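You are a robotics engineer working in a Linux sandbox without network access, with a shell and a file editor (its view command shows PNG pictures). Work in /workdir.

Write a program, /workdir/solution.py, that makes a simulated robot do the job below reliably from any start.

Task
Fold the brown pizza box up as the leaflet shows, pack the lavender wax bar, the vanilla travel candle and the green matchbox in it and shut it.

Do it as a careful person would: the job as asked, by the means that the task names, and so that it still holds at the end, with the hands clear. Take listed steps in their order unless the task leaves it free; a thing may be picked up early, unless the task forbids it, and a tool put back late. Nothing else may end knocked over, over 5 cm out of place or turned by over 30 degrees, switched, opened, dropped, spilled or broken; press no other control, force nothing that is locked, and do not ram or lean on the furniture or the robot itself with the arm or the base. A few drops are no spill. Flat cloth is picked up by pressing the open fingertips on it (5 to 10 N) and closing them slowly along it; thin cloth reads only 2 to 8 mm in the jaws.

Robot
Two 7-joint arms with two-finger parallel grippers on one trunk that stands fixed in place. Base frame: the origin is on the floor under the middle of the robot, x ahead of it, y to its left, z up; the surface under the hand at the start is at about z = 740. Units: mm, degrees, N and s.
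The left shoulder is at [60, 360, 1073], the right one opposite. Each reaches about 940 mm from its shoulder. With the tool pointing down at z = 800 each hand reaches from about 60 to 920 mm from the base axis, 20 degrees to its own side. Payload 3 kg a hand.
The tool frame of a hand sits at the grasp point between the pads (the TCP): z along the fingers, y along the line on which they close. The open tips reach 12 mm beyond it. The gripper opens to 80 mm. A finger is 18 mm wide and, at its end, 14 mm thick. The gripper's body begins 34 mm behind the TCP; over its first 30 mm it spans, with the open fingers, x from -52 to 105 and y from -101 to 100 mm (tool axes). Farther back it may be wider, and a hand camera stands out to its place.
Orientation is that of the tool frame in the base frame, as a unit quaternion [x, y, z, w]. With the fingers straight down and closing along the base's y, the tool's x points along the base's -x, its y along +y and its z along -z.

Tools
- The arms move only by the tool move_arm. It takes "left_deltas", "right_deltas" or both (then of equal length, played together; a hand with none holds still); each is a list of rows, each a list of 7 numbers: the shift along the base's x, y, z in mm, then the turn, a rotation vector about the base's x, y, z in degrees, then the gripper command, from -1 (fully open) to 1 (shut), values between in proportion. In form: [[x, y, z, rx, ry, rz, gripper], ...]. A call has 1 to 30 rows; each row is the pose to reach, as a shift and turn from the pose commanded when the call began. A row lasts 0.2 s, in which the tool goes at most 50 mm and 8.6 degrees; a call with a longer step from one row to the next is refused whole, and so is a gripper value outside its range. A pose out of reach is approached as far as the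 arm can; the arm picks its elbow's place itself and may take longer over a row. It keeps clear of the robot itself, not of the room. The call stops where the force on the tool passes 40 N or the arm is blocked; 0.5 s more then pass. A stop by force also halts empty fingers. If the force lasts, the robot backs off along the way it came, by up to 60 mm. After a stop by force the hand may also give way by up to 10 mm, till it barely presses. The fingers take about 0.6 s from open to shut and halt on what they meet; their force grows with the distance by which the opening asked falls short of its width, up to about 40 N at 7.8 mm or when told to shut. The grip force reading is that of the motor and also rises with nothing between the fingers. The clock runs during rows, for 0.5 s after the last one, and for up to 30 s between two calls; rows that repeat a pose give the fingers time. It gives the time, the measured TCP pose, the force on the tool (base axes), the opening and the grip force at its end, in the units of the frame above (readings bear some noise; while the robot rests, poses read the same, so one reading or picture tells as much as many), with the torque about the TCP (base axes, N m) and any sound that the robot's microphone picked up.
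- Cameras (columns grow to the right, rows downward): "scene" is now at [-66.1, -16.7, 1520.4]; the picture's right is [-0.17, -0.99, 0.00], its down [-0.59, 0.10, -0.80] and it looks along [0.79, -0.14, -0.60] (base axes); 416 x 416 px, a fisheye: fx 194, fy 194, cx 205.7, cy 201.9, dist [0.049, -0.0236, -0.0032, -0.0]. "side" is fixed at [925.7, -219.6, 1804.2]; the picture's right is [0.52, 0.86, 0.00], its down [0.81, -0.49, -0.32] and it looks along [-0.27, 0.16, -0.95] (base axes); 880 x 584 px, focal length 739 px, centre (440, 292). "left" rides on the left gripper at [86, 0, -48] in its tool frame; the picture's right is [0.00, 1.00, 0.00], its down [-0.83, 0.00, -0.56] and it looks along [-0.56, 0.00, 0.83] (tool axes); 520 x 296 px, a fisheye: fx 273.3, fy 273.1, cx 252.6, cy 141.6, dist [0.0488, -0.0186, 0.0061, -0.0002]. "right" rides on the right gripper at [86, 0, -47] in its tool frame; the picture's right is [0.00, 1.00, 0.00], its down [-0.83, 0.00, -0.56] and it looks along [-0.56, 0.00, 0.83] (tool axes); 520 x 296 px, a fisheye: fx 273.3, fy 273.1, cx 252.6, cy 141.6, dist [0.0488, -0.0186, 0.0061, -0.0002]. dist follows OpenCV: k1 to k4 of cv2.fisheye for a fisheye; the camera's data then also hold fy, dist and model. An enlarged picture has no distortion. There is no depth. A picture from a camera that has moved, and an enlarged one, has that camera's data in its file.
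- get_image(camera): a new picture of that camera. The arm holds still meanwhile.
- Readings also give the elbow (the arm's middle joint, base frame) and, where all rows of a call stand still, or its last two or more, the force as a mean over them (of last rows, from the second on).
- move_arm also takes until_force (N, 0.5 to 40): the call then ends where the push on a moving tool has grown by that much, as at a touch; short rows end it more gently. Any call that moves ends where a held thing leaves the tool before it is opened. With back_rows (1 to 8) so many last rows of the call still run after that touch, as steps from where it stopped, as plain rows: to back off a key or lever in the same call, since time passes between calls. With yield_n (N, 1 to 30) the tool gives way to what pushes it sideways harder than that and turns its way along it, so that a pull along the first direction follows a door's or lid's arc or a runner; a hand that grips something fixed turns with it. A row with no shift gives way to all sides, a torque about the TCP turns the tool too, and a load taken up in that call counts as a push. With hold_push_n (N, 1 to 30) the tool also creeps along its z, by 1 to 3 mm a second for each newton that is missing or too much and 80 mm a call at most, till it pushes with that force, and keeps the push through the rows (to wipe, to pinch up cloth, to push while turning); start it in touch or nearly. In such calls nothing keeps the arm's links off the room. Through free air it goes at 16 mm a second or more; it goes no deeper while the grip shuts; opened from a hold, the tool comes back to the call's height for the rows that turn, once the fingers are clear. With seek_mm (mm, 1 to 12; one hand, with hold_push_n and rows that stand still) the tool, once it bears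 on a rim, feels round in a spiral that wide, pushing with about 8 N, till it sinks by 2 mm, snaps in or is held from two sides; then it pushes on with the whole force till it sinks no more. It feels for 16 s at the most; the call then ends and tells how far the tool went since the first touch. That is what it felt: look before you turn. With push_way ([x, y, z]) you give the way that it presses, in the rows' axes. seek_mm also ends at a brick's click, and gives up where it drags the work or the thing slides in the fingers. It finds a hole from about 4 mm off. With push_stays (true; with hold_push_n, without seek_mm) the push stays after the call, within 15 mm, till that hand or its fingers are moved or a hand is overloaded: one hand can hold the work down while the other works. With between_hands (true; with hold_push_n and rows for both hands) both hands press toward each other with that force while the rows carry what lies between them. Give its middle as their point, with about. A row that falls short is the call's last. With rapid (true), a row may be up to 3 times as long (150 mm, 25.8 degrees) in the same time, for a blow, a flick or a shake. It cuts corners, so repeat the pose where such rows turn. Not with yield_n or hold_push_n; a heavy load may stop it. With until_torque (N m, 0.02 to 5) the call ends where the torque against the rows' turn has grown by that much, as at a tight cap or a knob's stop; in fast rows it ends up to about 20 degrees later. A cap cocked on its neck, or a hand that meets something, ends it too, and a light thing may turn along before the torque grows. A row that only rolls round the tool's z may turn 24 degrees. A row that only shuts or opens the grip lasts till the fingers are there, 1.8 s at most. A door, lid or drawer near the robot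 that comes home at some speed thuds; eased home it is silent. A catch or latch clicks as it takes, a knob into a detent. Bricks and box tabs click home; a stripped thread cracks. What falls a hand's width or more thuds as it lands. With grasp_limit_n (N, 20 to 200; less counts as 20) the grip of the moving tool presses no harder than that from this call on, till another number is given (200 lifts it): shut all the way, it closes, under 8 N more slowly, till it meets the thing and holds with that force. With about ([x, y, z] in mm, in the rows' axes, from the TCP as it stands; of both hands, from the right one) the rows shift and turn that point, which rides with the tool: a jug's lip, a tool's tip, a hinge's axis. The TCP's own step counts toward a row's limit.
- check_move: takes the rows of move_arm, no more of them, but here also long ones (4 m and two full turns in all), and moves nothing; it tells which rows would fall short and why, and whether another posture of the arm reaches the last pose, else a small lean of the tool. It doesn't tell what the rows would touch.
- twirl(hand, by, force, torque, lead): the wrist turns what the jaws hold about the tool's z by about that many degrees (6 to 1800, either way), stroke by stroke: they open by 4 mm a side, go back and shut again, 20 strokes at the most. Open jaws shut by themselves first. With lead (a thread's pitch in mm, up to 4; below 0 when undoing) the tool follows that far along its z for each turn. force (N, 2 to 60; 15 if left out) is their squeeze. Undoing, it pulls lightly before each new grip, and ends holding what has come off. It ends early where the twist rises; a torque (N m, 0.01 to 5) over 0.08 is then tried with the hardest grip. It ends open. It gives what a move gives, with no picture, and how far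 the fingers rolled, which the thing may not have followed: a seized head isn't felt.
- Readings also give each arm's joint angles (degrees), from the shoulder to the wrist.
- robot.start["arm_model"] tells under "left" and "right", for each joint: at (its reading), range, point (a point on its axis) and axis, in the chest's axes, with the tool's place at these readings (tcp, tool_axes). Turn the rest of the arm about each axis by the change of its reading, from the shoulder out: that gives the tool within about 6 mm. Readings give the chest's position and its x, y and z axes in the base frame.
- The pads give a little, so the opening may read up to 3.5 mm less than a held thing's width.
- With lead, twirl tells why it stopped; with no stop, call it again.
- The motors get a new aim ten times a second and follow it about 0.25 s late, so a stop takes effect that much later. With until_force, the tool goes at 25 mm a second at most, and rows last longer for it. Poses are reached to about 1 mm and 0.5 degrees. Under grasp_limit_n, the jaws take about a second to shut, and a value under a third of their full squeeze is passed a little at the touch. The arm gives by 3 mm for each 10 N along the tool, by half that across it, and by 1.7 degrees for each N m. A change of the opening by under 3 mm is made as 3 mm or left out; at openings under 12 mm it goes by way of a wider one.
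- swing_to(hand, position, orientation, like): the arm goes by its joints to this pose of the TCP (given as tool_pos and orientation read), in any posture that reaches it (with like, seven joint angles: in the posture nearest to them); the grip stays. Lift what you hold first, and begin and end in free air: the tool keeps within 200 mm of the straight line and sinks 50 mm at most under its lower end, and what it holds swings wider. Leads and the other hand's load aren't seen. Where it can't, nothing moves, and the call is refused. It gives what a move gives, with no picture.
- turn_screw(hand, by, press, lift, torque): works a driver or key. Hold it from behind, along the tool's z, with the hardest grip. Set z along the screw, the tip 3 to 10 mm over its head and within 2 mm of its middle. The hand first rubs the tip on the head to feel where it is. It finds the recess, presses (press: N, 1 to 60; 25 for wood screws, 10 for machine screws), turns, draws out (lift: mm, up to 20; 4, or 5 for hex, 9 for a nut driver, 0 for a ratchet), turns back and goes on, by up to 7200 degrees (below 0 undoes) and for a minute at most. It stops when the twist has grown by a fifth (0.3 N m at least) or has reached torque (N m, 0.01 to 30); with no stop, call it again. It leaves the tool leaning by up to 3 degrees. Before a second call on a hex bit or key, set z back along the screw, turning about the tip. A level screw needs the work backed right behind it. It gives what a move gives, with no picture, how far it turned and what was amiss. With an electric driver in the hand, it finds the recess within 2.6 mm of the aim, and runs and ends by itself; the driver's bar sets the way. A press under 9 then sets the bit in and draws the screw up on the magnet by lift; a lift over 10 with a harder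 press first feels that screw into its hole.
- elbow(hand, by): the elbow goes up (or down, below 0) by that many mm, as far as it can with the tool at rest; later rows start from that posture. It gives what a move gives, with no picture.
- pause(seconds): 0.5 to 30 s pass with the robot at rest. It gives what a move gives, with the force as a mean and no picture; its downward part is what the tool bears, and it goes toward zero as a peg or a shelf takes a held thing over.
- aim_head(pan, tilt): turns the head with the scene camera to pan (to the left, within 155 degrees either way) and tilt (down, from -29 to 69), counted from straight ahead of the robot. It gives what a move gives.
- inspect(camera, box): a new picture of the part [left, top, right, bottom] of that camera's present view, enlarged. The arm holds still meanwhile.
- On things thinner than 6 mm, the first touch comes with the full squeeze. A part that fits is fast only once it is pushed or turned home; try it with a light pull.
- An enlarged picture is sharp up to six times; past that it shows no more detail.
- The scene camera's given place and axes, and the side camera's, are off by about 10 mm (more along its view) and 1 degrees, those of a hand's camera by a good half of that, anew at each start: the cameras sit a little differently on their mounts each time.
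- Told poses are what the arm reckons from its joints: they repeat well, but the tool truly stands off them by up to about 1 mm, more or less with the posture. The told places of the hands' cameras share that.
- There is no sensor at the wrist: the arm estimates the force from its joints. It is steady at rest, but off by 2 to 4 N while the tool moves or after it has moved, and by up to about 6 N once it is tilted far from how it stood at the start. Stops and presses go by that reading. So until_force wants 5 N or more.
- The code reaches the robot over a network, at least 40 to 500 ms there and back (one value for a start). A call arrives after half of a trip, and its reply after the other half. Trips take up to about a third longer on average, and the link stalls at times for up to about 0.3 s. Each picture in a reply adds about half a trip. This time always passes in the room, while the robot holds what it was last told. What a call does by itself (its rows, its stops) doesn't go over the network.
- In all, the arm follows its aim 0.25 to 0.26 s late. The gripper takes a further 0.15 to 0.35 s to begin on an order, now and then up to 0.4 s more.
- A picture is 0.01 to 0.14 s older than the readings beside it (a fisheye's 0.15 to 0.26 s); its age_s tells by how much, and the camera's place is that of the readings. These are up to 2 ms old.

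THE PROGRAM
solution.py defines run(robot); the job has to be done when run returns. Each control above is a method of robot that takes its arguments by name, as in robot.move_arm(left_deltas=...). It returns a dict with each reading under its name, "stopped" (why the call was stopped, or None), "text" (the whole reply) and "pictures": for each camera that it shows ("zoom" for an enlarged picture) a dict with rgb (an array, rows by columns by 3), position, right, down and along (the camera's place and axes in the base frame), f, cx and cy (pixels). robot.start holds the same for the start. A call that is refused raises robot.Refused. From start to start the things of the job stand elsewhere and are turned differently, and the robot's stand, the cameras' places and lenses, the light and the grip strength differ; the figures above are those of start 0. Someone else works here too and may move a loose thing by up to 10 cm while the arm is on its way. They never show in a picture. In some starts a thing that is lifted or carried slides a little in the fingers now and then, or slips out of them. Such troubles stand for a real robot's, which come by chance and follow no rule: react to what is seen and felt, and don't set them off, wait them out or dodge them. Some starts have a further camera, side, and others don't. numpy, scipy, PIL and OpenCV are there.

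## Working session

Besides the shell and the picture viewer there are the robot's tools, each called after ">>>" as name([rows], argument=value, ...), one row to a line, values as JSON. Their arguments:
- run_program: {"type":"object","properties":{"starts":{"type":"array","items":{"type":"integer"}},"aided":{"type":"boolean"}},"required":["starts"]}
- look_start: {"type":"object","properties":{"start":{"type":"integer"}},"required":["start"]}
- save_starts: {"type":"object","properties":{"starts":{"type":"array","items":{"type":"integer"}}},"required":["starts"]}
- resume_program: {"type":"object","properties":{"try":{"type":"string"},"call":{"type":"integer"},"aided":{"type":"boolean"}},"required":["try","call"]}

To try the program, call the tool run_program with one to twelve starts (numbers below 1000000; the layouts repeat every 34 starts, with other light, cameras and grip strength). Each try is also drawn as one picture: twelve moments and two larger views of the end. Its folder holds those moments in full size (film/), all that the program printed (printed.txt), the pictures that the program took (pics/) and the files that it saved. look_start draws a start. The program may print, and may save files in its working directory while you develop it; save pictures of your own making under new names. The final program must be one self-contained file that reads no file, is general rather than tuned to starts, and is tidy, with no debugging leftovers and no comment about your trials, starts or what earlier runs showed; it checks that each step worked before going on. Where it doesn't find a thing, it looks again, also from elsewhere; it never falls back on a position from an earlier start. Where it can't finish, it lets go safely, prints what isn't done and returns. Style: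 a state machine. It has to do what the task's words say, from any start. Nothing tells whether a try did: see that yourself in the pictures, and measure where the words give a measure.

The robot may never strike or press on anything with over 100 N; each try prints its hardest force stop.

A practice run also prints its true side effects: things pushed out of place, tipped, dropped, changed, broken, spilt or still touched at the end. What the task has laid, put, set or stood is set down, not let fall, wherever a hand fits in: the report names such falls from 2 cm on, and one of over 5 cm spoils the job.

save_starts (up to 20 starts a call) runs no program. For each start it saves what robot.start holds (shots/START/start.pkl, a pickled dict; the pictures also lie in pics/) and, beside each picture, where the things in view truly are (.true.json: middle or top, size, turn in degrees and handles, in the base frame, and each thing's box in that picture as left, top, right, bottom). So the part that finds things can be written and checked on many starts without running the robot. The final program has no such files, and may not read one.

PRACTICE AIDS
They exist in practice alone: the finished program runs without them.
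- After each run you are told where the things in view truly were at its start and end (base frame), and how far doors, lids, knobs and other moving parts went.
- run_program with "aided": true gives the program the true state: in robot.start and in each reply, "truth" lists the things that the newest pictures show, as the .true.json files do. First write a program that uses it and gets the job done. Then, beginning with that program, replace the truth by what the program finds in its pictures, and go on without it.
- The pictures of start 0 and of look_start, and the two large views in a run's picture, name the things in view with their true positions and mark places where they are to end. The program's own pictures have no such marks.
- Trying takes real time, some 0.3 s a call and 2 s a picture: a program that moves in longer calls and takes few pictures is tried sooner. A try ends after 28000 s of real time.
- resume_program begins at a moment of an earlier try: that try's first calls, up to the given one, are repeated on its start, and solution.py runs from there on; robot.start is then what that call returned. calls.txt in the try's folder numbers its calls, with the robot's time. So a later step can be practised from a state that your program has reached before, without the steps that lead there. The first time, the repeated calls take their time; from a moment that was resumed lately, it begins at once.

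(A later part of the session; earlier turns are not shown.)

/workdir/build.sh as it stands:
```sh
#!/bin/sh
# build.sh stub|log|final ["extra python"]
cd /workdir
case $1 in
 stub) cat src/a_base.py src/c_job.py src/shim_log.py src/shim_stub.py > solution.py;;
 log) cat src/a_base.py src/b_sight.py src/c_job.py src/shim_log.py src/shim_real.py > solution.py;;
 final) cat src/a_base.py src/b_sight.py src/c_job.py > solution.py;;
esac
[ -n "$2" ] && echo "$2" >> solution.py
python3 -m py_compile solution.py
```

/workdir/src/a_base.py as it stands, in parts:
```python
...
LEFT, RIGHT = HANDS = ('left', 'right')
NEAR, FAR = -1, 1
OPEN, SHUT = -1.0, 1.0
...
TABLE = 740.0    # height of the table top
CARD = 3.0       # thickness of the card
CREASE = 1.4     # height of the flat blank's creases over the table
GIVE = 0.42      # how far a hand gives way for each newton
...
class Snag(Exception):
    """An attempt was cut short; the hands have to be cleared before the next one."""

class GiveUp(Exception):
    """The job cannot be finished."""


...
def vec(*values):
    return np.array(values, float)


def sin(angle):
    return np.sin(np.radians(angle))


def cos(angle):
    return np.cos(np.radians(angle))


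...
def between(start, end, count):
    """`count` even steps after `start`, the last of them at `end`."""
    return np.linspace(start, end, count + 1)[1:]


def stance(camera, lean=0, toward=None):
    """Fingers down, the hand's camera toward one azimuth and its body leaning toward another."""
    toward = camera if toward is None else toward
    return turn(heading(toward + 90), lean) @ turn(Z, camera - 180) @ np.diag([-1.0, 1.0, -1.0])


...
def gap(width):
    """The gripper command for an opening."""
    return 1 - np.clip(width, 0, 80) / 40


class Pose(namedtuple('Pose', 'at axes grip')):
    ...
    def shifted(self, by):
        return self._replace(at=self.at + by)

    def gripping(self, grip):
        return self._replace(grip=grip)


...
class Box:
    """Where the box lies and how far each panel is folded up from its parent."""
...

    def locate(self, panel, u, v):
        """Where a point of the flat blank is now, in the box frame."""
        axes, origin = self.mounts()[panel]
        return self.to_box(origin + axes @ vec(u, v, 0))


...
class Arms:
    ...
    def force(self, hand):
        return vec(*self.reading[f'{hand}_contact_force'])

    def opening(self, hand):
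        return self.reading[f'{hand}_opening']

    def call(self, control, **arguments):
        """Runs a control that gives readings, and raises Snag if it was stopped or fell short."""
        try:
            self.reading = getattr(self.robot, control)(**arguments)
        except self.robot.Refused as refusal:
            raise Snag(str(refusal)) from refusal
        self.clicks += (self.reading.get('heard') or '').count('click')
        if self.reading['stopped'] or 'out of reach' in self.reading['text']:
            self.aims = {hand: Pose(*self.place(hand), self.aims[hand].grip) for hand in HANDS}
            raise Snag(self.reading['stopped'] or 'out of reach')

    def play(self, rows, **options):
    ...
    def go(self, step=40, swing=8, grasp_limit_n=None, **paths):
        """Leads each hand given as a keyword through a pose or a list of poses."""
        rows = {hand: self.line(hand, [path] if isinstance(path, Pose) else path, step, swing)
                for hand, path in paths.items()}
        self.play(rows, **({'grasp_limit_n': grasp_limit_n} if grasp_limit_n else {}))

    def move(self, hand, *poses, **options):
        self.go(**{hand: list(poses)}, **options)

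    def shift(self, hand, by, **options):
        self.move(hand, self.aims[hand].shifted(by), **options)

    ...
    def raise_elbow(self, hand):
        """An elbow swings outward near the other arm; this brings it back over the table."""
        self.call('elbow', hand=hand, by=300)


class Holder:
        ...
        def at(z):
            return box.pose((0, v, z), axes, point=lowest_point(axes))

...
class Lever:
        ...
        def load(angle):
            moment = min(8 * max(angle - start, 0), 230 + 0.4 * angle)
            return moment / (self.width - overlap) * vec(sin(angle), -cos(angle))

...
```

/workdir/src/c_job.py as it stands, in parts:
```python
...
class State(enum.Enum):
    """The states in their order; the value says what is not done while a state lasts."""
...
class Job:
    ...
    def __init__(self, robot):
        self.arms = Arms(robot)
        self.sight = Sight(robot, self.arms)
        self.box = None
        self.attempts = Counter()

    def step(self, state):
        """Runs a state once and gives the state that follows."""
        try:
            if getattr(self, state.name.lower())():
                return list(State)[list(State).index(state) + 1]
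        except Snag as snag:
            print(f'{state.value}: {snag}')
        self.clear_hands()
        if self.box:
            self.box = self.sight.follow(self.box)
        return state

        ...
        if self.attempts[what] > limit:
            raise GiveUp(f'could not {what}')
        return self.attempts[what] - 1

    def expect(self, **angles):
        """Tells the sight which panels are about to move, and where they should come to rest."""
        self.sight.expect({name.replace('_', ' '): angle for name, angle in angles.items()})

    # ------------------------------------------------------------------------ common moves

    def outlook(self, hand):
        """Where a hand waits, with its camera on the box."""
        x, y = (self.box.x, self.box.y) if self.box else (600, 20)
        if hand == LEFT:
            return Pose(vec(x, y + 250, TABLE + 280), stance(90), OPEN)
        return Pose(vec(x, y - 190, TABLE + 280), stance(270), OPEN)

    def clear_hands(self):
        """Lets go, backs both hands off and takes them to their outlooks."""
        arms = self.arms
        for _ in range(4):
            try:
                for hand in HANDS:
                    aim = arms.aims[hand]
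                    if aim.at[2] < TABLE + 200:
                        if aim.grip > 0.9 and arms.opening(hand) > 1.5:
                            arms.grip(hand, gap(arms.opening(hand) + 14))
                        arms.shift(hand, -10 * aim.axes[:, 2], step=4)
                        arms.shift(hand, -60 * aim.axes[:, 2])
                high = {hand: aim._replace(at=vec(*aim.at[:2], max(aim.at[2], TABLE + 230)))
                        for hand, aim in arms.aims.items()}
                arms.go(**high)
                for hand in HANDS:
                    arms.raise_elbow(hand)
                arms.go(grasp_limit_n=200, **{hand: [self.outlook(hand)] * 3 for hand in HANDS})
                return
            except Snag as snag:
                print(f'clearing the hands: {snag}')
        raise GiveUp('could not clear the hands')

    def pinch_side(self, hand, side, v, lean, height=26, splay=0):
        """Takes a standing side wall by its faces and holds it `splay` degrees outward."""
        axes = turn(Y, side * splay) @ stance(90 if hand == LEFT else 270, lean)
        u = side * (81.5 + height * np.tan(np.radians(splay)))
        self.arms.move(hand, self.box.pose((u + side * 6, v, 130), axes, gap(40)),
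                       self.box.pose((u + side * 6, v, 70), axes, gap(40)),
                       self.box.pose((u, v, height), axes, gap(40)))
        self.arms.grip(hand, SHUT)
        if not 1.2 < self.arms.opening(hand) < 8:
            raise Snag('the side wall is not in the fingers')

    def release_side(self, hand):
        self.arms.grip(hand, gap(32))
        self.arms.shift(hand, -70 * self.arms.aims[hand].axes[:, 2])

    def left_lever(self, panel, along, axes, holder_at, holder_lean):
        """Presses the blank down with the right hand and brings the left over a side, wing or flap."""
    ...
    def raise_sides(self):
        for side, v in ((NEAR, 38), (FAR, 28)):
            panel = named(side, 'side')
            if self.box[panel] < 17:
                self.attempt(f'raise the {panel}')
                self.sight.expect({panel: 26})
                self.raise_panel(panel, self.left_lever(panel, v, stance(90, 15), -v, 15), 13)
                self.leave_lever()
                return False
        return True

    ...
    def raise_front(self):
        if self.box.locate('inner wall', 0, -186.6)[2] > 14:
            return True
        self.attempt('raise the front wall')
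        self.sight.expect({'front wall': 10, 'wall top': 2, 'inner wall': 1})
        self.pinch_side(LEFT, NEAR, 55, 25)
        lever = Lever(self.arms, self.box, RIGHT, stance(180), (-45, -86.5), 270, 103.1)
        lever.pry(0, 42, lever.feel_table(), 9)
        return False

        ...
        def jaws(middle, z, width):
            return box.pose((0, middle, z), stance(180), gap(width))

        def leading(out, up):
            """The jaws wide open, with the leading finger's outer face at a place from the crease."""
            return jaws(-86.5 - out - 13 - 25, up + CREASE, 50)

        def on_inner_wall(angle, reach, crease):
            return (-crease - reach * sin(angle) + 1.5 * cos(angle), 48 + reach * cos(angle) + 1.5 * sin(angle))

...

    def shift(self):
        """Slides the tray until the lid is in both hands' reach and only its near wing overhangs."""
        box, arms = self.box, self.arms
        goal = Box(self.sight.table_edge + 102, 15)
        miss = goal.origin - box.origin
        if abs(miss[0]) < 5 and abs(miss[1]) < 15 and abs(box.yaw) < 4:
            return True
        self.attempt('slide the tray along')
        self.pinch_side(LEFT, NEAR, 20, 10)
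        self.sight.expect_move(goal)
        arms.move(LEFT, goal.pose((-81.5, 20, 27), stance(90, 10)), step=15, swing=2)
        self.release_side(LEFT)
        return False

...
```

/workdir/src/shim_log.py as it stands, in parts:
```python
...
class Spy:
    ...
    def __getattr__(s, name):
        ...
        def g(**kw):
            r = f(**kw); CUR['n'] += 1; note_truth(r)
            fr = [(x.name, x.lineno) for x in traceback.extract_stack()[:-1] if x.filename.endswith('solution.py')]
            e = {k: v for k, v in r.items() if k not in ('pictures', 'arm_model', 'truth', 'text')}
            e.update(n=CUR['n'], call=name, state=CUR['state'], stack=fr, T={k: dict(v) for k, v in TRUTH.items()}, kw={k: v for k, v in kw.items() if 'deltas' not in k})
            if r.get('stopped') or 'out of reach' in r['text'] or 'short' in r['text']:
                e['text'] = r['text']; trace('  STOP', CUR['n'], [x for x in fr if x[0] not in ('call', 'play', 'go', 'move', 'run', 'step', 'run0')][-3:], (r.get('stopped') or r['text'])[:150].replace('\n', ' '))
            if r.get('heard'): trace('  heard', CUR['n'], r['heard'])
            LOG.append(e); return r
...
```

```bash
cd /workdir && python3 - <<'E'
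s=open('src/a_base.py').read()
s=s.replace("if self.reading['stopped'] or 'out of reach' in self.reading['text']:","if self.reading['stopped'] or (control == 'move_arm' and 'out of reach' in self.reading['text']):")
open('src/a_base.py','w').write(s)
s=open('src/shim_log.py').read()
s=s.replace("""if r.get('stopped') or 'out of reach' in r['text'] or 'short' in r['text']:""","""if r.get('stopped') or (name == 'move_arm' and 'out of reach' in r['text']):""")
s=s.replace("""(r.get('stopped') or r['text'])[:150]""","""(r.get('stopped') or ' '.join(l for l in r['text'].split('\\n') if 'reach' in l))[:150]""")
open('src/shim_log.py','w').write(s)
E
./build.sh stub
```

```text
(no output)
```

>>> run_program(starts=[28], aided=true)

```text
start 28: the program ran to its end; ended at 566 s after 399 calls; force stops 4, the hardest at 43 N; side effects: none; picture: runs/060_start28/film.png
truly, at the start (base frame, mm): brown pizza box middle [598.0, 5.0, 741.0], turned 0.0 degrees; lavender wax bar middle [671.0, -320.0, 749.0], turned -143.0 degrees; brown pizza box inside top [598.0, 7.0, 743.0], turned 0.0 degrees; vanilla travel candle middle [507.0, -354.0, 751.0], turned -128.0 degrees; green matchbox middle [715.0, -224.0, 748.0], turned -108.0 degrees; brown pizza box left side middle [493.0, 4.0, 741.0], turned to 0.0 degrees (shut 90.0, open 0.0); brown pizza box left back ear middle [492.0, 114.0, 741.0], turned to 0.0 degrees (shut 90.0, open 0.0); brown pizza box back wall middle [598.0, 116.0, 741.0], turned to -0.0 degrees (shut 90.0, open 0.0); brown pizza box left front ear middle [493.0, -108.0, 741.0], turned to -0.0 degrees (shut 90.0, open 0.0); brown pizza box left lid wing middle [501.0, 224.0, 741.0], turned to 0.0 degrees (shut 90.0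, open 0.0); brown pizza box front wall middle [599.0, -106.0, 741.0], turned to -0.0 degrees (shut 90.0, open 0.0); brown pizza box lid middle [597.0, 221.0, 741.0], turned to 0.0 degrees (shut 90.0, open 0.0); brown pizza box wall top middle [599.0, -133.0, 741.0], turned to -0.0 degrees (shut 90.0, open 0.0); brown pizza box right side middle [704.0, 6.0, 741.0], turned to 0.0 degrees (shut 90.0, open 0.0); brown pizza box right back ear middle [703.0, 116.0, 741.0], turned to 0.0 degrees (shut 90.0, open 0.0); brown pizza box inner wall middle [599.0, -160.0, 741.0], turned to 0.0 degrees (shut 90.0, open 0.0)
truly, at the end (base frame, mm): brown pizza box middle [527.0, 109.0, 741.0], turned 11.0 degrees; lavender wax bar middle [671.0, -320.0, 749.0], turned -143.0 degrees; brown pizza box inside top [527.0, 111.0, 743.0], turned 11.0 degrees; vanilla travel candle middle [507.0, -354.0, 751.0], turned -128.0 degrees; green matchbox middle [715.0, -224.0, 748.0], turned -108.0 degrees; brown pizza box inner wall middle [548.0, 9.0, 802.0], turned to 25.6 degrees (shut 90.0, open 0.0); brown pizza box wall top middle [551.0, -7.0, 780.0], turned to 56.2 degrees (shut 90.0, open 0.0); brown pizza box left front ear middle [487.0, 15.0, 772.0], turned to 87.8 degrees (shut 90.0, open 0.0); brown pizza box front wall middle [548.0, 8.0, 759.0], turned to 47.6 degrees (shut 90.0, open 0.0); brown pizza box right lid wing middle [577.0, 343.0, 742.0], turned to 0.3 degrees (shut 90.0, open 0.0); brown pizza box lid middle [484.0, 321.0, 742.0], turned to -0.0 degrees (shut 90.0, open 0.0); brown pizza box right front ear middle [601.0, 37.0, 771.0], turned to 86.7 degrees (shut 90.0, open 0.0); brown pizza box lid flap middle [464.0, 420.0, 742.0], turned to 0.2 degrees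 (shut 90.0, open 0.0); brown pizza box right back ear middle [569.0, 204.0, 771.0], turned to 86.1 degrees (shut 90.0, open 0.0); brown pizza box back wall middle [505.0, 218.0, 742.0], turned to 0.0 degrees (shut 90.0, open 0.0); brown pizza box left lid wing middle [390.0, 305.0, 742.0], turned to 0.1 degrees (shut 90.0, open 0.0)
truly, parts that move: brown pizza box left side turns from 90 (shut) to 0 (open) degrees: 0 at the start, -0.2 to 129.2 on the way, 76.6 at the end; brown pizza box left back ear turns from 90 (shut) to 0 (open) degrees: 0 at the start, 0 to 148.3 on the way, 86.3 at the end; brown pizza box back wall turns from 90 (shut) to 0 (open) degrees: -0 at the start, -0.5 to 2.3 on the way, 0 at the end; brown pizza box left front ear turns from 90 (shut) to 0 (open) degrees: -0 at the start, -0 to 149.4 on the way, 87.8 at the end; brown pizza box left lid wing turns from 90 (shut) to 0 (open) degrees: 0 at the start, 0 to 0.2 on the way, 0.1 at the end; brown pizza box front wall turns from 90 (shut) to 0 (open) degrees: -0 at the start, -0.1 to 91.3 on the way, 47.6 at the end; brown pizza box lid turns from 90 (shut) to 0 (open) degrees: 0 at the start, 0 to 0.3 on the way, -0 at the end; brown pizza box wall top turns from 90 (shut) to 0 (open) degrees: -0 at the start, -0.1 to 97.4 on the way, 56.2 at the end
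bringing the flat box to the table's edge: stopped in row 19 (right hand): the force on the tool passed its limit at 40 N (the readings are from after the stop); the commanded pose is now the measured one
raising the sides: stopped in row 2 (left hand): the arm was blocked (forearm on the other arm); the commanded pose is now the measured one
locking the inner wall: stopped in row 4 (right hand): the held thing left the tool; the commanded pose is now the measured one
locking the inner wall: stopped in row 7 (right hand): the force on the tool passed its limit at 42 N (the readings are from after the stop); the commanded pose is now the measured one
locking the inner wall: stopped in row 7 (right hand): the force on the tool passed its limit at 43 N (the readings are from after the stop); the commanded pose is now the measured one
locking the inner wall: stopped in row 6 (right hand): the force on the tool passed its limit at 43 N (the readings are from after the stop); the commanded pose is now the measured one
Stopped: could not lock the inner wall. Not done: locking the inner wall, bringing the lid within reach, folding the lid's wings up, folding the lid's flap up, folding the back wall up, packing the goods, shutting the lid
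```

```bash
cd /workdir && cut -c1-200 runs/060_start28/trace.txt; cat > tools_log.py <<'E'
import pickle, sys, glob, numpy as np
from scipy.spatial.transform import Rotation as Rot
# tools_log.py RUN a b [left,right,box,<panel or good>...]  tips in the true box frame of call a
d=sorted(glob.glob(f'runs/{int(sys.argv[1]):03d}_*'))[0]
L=pickle.load(open(d+'/log.pkl','rb'))
a,b=int(sys.argv[2]),int(sys.argv[3]); hs=sys.argv[4].split(',') if len(sys.argv)>4 else ['left','right']
f=lambda v,n=1:','.join(f'{x:.{n}f}' for x in v)
L=[r for r in L if a<=r['n']<b]
t=L[0]['T'].get('box'); o=np.array([*t['centre'][:2],740.]) if t else np.array([0,0,740.]); B=Rot.from_euler('z',t['yaw'] if t else 0,degrees=True).as_matrix()
for r in L:
    st=[x for x in r['stack'] if x[0] not in ('call','play','go','move','run','step','run0','shift','grip','stroke','wait')]
    s=f"{r['n']} {st[-1][0][:8]}:{st[-1][1]}"
    if r['call'] in ('get_image','inspect'): continue
    for h in hs:
        if h+'_tool_pos' in r:
            R=Rot.from_quat(r[h+'_orientation']).as_matrix(); p=(np.array(r[h+'_tool_pos'])+R[:,2]*12-o)@B
            s+=f" {h[0]} {f(p)} F {f(np.array(r[h+'_contact_force'])@B,0)} w{r[h+'_opening']:.0f}"
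        elif h.endswith('_elbow'): s+=f" e {f(r[h],0)}"
        else:
            t=[v for k,v in r['T'].items() if k==h or (h in k and k.split()[0] in('lavender','vanilla','green'))]
            if t: s+=f" |{t[0]['now']:.0f}{'' if t[0]['n']==r['n'] else '?'}" if 'now' in t[0] else f" |{f((np.array(t[0]['centre'])-o)@B,0)} y{t[0].get('yaw'):.0f} t{t[0].get('tilt')}"
    print(s,(r.get('stopped') or '')[:12],r.get('heard') or '')
E
```

```text
edge [np.float64(450.0), np.float64(450.0)]
16 SURVEY seen 598.0 5.0 0.0 | 0 0 0 0 -0 -0 -0 -0 0 0 0 0 -0 0
  STOP 19 [('place', 574)] stopped in row 19 (right hand): the force on the tool passed its limit at 40 N (the readings are from after the stop); the commanded pose is now the m
30 PLACE seen 562.0 116.0 3.0 | 0 0 0 0 0 -0 0 0 0 0 0 0 -0 -0
44 PLACE seen 544.0 133.0 1.0 | 0 0 0 0 0 0 0 0 0 0 0 0 -0 0
52 CALIBRATE seen 544.0 133.0 1.0 | 0 0 0 0 0 0 0 0 0 0 0 0 -0 0
  STOP 63 [('raise_panel', 535), ('pry', 370), ('stroke', 339)] stopped in row 2 (left hand): the arm was blocked (forearm on the other arm); the commanded pose is now the measured one
74 RAISE_SIDES seen 545.0 133.0 1.0 | 0 0 0 0 0 0 0 0 0 0 0 0 0 -0
106 RAISE_SIDES seen 542.0 133.0 1.0 | 27 0 0 0 0 0 0 0 -0 0 0 0 0 -0
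147 RAISE_SIDES seen 542.0 132.0 1.0 | 27 28 0 0 0 0 0 -0 -0 0 0 0 -0 0
178 BEND_SIDES seen 540.0 132.0 1.0 | 27 78 0 0 0 0 -0 -0 0 0 0 0 0 -0
209 BEND_SIDES seen 537.0 133.0 0.0 | 76 78 0 0 0 0 -0 -0 0 0 0 0 -0 0
229 EARS seen 537.0 132.0 0.0 | 76 77 87 0 0 0 0 -0 0 0 0 0 -0 0
249 EARS seen 537.0 131.0 0.0 | 76 78 87 87 0 0 0 -0 0 0 0 0 -0 0
269 EARS seen 537.0 131.0 0.0 | 77 78 87 87 88 0 0 -0 0 0 0 0 -0 0
289 EARS seen 537.0 130.0 0.0 | 76 78 87 87 88 87 0 -0 0 0 0 0 -0 0
317 RAISE_FRONT seen 541.0 132.0 0.0 | 77 78 87 87 88 86 12 1 1 0 0 0 -0 0
  STOP 326 [('lock_front', 681)] stopped in row 4 (right hand): the held thing left the tool; the commanded pose is now the measured one
338 LOCK_FRONT seen 530.0 99.0 10.0 | 77 78 86 86 88 87 50 56 25 0 0 0 2 0
  STOP 345 [('lock_front', 681)] stopped in row 7 (right hand): the force on the tool passed its limit at 42 N (the readings are from after the stop); the commanded pose is now the me
357 LOCK_FRONT seen 530.0 102.0 11.0 | 77 78 86 86 88 87 48 56 26 0 0 0 -0 0
  STOP 364 [('lock_front', 681)] stopped in row 7 (right hand): the force on the tool passed its limit at 43 N (the readings are from after the stop); the commanded pose is now the me
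376 LOCK_FRONT seen 529.0 107.0 11.0 | 77 78 86 86 88 87 48 56 26 0 0 0 -0 0
  STOP 383 [('lock_front', 681)] stopped in row 6 (right hand): the force on the tool passed its limit at 43 N (the readings are from after the stop); the commanded pose is now the me
395 LOCK_FRONT seen 527.0 109.0 11.0 | 77 78 86 86 88 87 48 56 26 0 0 0 0 -0
calls 399 seconds 608
```

```bash
cd /workdir && python3 tools_log.py 60 317 332 'left,right,box,front wall,wall top,inner wall,near side,near front ear,far front ear'; python3 tools_log.py 60 52 65 left,left_elbow,right,right_elbow;  python3 tools_log.py 60 80 86 left,left_elbow,right,right_elbow; ls runs/060_start28/film | head -20
```

```text
318 pinch_si:501 l -81.8,54.7,25.4 F 2,0,1 w39 r -4.8,-191.8,268.3 F -1,-0,-0 w80 |0,0,2 y0 t0 |12 |1 |1? |77 |88 |86  
319 pinch_si:504 l -81.5,54.9,25.5 F 2,1,1 w2 r -4.3,-191.6,268.0 F -1,-0,0 w80 |0,1,2 y0 t0 |11 |1 |1? |90 |88 |86  
320 lock_fro:674 l -81.4,54.8,25.5 F 3,-1,-0 w2 r -0.2,-231.9,7.3 F -0,-1,-1 w50 |0,1,2 y0 t0 |11 |1 |1 |90 |88 |86  
321 lock_fro:676 l -81.4,55.1,25.5 F -0,2,-0 w2 r 0.5,-102.4,84.3 F 0,-4,3 w50 |1,2,1 y1 t0 |91 |25 |9 |90 |90 |94  
322 lock_fro:677 l -81.4,55.8,25.5 F -1,4,1 w2 r 0.8,-71.9,53.6 F -1,-6,7 w49 |2,4,1 y1 t0 |91 |69 |19 |90 |108 |105  
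323 lock_fro:681 l -81.3,55.8,25.5 F 0,4,0 w2 r 0.9,-71.2,48.0 F -2,-6,15 w49 |2,4,1 y2 t0 |91 |63 |36 |90 |107 |104  
324 lock_fro:681 l -81.4,55.0,25.5 F 1,0,2 w2 r 0.1,-70.7,29.2 F 1,0,4 w44 |1,2,1 y1 t0 |90 |94 |32 |90 |90 |93  
325 lock_fro:681 l -81.4,54.7,25.5 F 2,-2,-0 w2 r -0.1,-71.2,26.5 F -1,0,5 w37 |0,1,1 y0 t0 |88 |97 |37 |90 |90 |90  
326 lock_fro:681 l -81.5,54.7,25.5 F 2,-3,-1 w2 r -0.3,-72.8,21.5 F 1,0,2 w28 |0,1,1 y0 t0 |90 |97 |49 |90 |90 |90 stopped in r 
327 clear_ha:483 l -81.5,54.7,25.5 F 1,-2,-1 w17 r -0.1,-73.2,21.5 F 1,-0,2 w28 |0,1,1 y0 t0 |90 |97 |49 |90 |90 |90  
328 clear_ha:484 l -81.3,58.7,34.0 F 1,0,-0 w17 r -0.1,-73.3,21.6 F 1,-1,2 w28 |0,1,1 y0 t0 |90 |97 |49 |90 |90 |90  
329 clear_ha:485 l -81.7,84.1,89.1 F 2,-2,1 w17 r 0.2,-73.5,21.6 F 1,-1,1 w28 |0,1,1 y0 t0 |90 |97 |49 |90 |90 |90  
330 clear_ha:484 l -81.4,83.8,88.9 F 2,-2,1 w17 r -0.2,-73.3,30.4 F 1,-1,-1 w28 |0,0,7 y0 t2 |90 |96 |48 |90 |90 |90  
331 clear_ha:485 l -81.2,83.8,88.9 F 4,-0,1 w17 r -1.4,-73.5,90.1 F 1,-1,-1 w28 |-1,-5,52 y0 t12 |88 |96 |46 |90 |90 |90  
52 calibrat:586 l 4.6,249.6,267.3 F 1,1,-0 w80 e 103,357,1397 r -2.3,-190.0,267.7 F -0,0,0 w80 e 166,-303,1376  
53 left_lev:518 l -139.5,161.9,110.0 F 1,0,0 w0 e 104,347,1396 r -2.5,-190.0,267.7 F -0,0,0 w80 e 166,-303,1376  
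54 raise_el:273 l -139.7,161.9,109.6 F 1,1,1 w0 e 105,347,1396 r -2.3,-190.2,267.6 F -0,0,0 w80 e 166,-303,1376  
55 __init__:288 l -139.9,162.0,109.8 F 2,1,1 w0 e 104,347,1396 r 0.8,-29.3,8.6 F -1,0,1 w0 e 301,-208,1233  
56 __init__:289 l -139.9,161.9,109.9 F 1,1,1 w0 e 104,347,1396 r 1.1,-29.6,5.4 F -4,-2,11 w0 e 302,-207,1231  
57 __init__:291 l -140.0,161.8,109.9 F 1,1,1 w0 e 104,347,1396 r 1.2,-29.5,5.2 F -3,-3,18 w0 e 302,-207,1231  
58 __init__:291 l -140.0,161.8,109.9 F 1,1,1 w0 e 104,347,1396 r 1.2,-29.5,5.3 F -1,-0,19 w0 e 302,-207,1231  
59 left_lev:521 l -139.6,77.4,99.7 F 2,1,0 w0 e 129,326,1390 r 1.2,-29.5,5.3 F -1,1,18 w0 e 302,-207,1231  
60 raise_pa:534 l -150.1,28.0,1.8 F -1,1,0 w0 e 270,336,1322 r 1.2,-29.5,5.3 F -2,-1,20 w0 e 302,-207,1231  
61 pry:362 l -149.7,28.7,-6.3 F -0,1,-0 w0 e 280,338,1314 r 1.2,-29.4,5.3 F -1,-1,19 w0 e 302,-207,1231  
62 pry:370 l -142.5,28.4,-6.1 F 1,-0,0 w0 e 279,335,1314 r 1.2,-29.5,5.2 F 0,-0,20 w0 e 302,-207,1231  
63 pry:370 l -142.1,28.6,-6.1 F 1,1,0 w0 e 278,335,1314 r 1.1,-29.7,5.6 F -0,-1,2 w0 e 301,-208,1232 stopped in r 
64 clear_ha:484 l -142.9,30.9,3.3 F 0,1,0 w0 e 268,335,1324 r 1.2,-29.5,5.6 F -0,-0,1 w0 e 301,-208,1232  
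80 __init__:291 l -140.9,162.2,110.4 F 2,1,1 w0 e 104,341,1396 r -0.2,-28.9,5.3 F -2,-1,20 w0 e 306,-212,1229  
81 left_lev:521 l -140.8,77.7,99.8 F -0,2,0 w0 e 130,325,1390 r -0.2,-28.9,5.3 F -1,0,20 w0 e 306,-212,1229  
82 raise_pa:534 l -152.3,29.3,1.9 F 1,1,0 w0 e 270,339,1322 r -0.2,-28.9,5.3 F -1,-0,20 w0 e 306,-212,1229  
83 pry:362 l -150.7,29.2,-6.1 F 1,1,1 w0 e 279,339,1314 r -0.2,-28.9,5.3 F -2,-1,21 w0 e 306,-212,1229  
84 pry:370 l -144.0,29.3,-5.7 F 1,0,-0 w0 e 278,337,1315 r -0.2,-28.9,5.3 F 0,-0,20 w0 e 305,-212,1229  
85 pry:370 l -142.9,29.4,-6.0 F -4,-0,2 w0 e 278,337,1315 r -0.2,-28.8,5.3 F 2,-2,21 w0 e 305,-211,1229  
00_0s.png
01_21s.png
02_57s.png
03_78s.png
04_100s.png
05_143s.png
06_177s.png
07_249s.png
08_308s.png
09_387s.png
10_532s.png
11_566s.png
```

```bash
cd /workdir && python3 - <<'E'
s=open('src/a_base.py').read()
s=s.replace('''class GiveUp(Exception):''','''class Slipped(Snag):
    """What lay between the fingers has left them."""


class GiveUp(Exception):''')
s=s.replace("""            raise Snag(self.reading['stopped'] or 'out of reach')
""","""            why = (self.reading['stopped'] or 'out of reach').split(' (the readings')[0].split(';')[0]
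            raise Slipped(why) if 'left the tool' in why else Snag(why)
""")
open('src/a_base.py','w').write(s)
s=open('src/c_job.py').read()
a=s.index('    def clear_hands'); b=s.index('    def pinch_side')
s=s[:a]+'''    def clear_hands(self):
        """Lets go, backs both hands off and takes them to their outlooks."""
        arms = self.arms
        for _ in range(5):
            try:
                low = {hand: aim for hand, aim in arms.aims.items() if aim.at[2] < TABLE + 220}
                holding = {hand: aim.gripping(gap(arms.opening(hand) + self.room_to_open))
                           for hand, aim in low.items() if 1.2 < arms.opening(hand) < 75 and aim.at[2] < TABLE + 90}
                if holding:
                    arms.go(**holding)
                if low:
                    arms.go(**{hand: self.way_out(arms.aims[hand]) for hand in low})
                for hand in low:
                    arms.raise_elbow(hand)
                arms.go(grasp_limit_n=200, **{hand: [self.outlook(hand)] * 3 for hand in HANDS})
                return
            except Snag as snag:
                print(f'clearing the hands: {snag}')
        raise GiveUp('could not clear the hands')

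    @staticmethod
    def way_out(aim):
        """Poses that back a hand off along its fingers, gently at first, and then lift it."""
        poses = [aim.shifted(-back * aim.axes[:, 2]) for back in (3, 6, 10, 20, 70)]
        return poses + [poses[-1].shifted(max(TABLE + 230 - poses[-1].at[2], 0) * Z)]

'''+s[b:]
s=s.replace('''        self.attempts = Counter()

''','''        self.attempts = Counter()
        self.room_to_open = 14

''')
s=s.replace('''        try:
            if getattr(self, state.name.lower())():''','''        self.room_to_open = 45 if state is State.LOCK_FRONT else 14
        try:
            if getattr(self, state.name.lower())():''')
a=s.index('    def expect(self, **angles)'); b=s.index('    # ------------------------------------------------------------------------ common moves')
s=s[:a]+s[b:]
s=s.replace('''        for side, v in ((NEAR, 38), (FAR, 28)):''','''        for side, v, lean in ((NEAR, 38, 22), (FAR, 28, 15)):''')
s=s.replace("self.left_lever(panel, v, stance(90, 15), -v, 15), 13)","self.left_lever(panel, v, stance(90, lean), -v, 24), 13)")
a=s.index("        self.pinch_side(LEFT, NEAR, 55, 25)\n        arms.move(RIGHT, leading(112, 100)"); b=s.index("    def shift(self):")
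s=s[:a]+'''        def insist(*poses, **options):
            """The rolled wall slips between the jaws as it folds; that is no reason to stop."""
            for _ in range(3):
                try:
                    return arms.move(RIGHT, *poses, **options)
                except Slipped:
                    poses = poses[-1:]

        self.pinch_side(LEFT, NEAR, 55, 25)
        folded = box['wall top'] + box['inner wall']
        if folded < 35:
            arms.move(RIGHT, leading(112, 100), leading(112, 6), leading(108, 6))
            reaches = [(a, np.interp(a, (6, 40, 105), (100, 88, 84))) for a in between(6, 105, 18)]
            arms.move(RIGHT, *[leading(reach * cos(a), reach * sin(a)) for a, reach in reaches])
        else:
            places = [Box(angles={**box.angles, 'front wall': a}).locate('inner wall', 0, -180, -CARD / 2)
                      for a in np.linspace(box['front wall'] - 15, 88, 12)]
            poses = [leading(-86.5 - v, z - CREASE) for _, v, z in places]
            arms.move(RIGHT, poses[0].shifted(40 * Z), *poses)
        overs = [a for a in range(36, 91, 6) if a > min(folded, 84)]
        insist(*[leading(*on_inner_wall(a, np.interp(a, (30, 78, 90), (43, 50, 45)), 3)) for a in overs])
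        sag = 2
        for angle, outer in ((105, 10), (120, 7), (135, 4), (150, 2.5), (165, 1.5), (180, 1.5)):
            out, up = on_inner_wall(angle, np.interp(angle, (105, 150), (29, 34)), 6.8)
            insist(jaws(-86.5 - (out + outer) / 2, up + CREASE - sag, outer - out), step=2)
            sag = np.clip(GIVE * arms.force(RIGHT)[2], 0, 7)
        insist(arms.aims[RIGHT].gripping(SHUT))
        insist(arms.aims[RIGHT].gripping(gap(24)))
        insist(jaws(-82.8, 20, 24), jaws(-82.8, 11, 24))
        insist(jaws(-82.8, 11, 0), grasp_limit_n=20)
        for z in (5, 0, -4, -7):
            insist(jaws(-82.8, z, 0), step=1)
            if arms.clicks > 1 or arms.force(RIGHT)[2] > 30:
                break
        insist(arms.aims[RIGHT].gripping(gap(12)))
        insist(jaws(-82.8, -6, 12), step=1)
        insist(jaws(-82.8, 12, 15), step=3)
        insist(jaws(-82.8, 12, 15 if arms.clicks else 60), jaws(-82.8, 12, 24 if arms.clicks else 60))
        arms.shift(RIGHT, 80 * Z)
        self.release_side(LEFT)
        return False

'''+s[b:]
open('src/c_job.py','w').write(s)
s=open('src/a_base.py').read()
s=s.replace("def locate(self, panel, u, v):","def locate(self, panel, u, v, z=0):").replace("origin + axes @ vec(u, v, 0))","origin + axes @ vec(u, v, z))")
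open('src/a_base.py','w').write(s)
E
./build.sh stub
```

```text
(no output)
```

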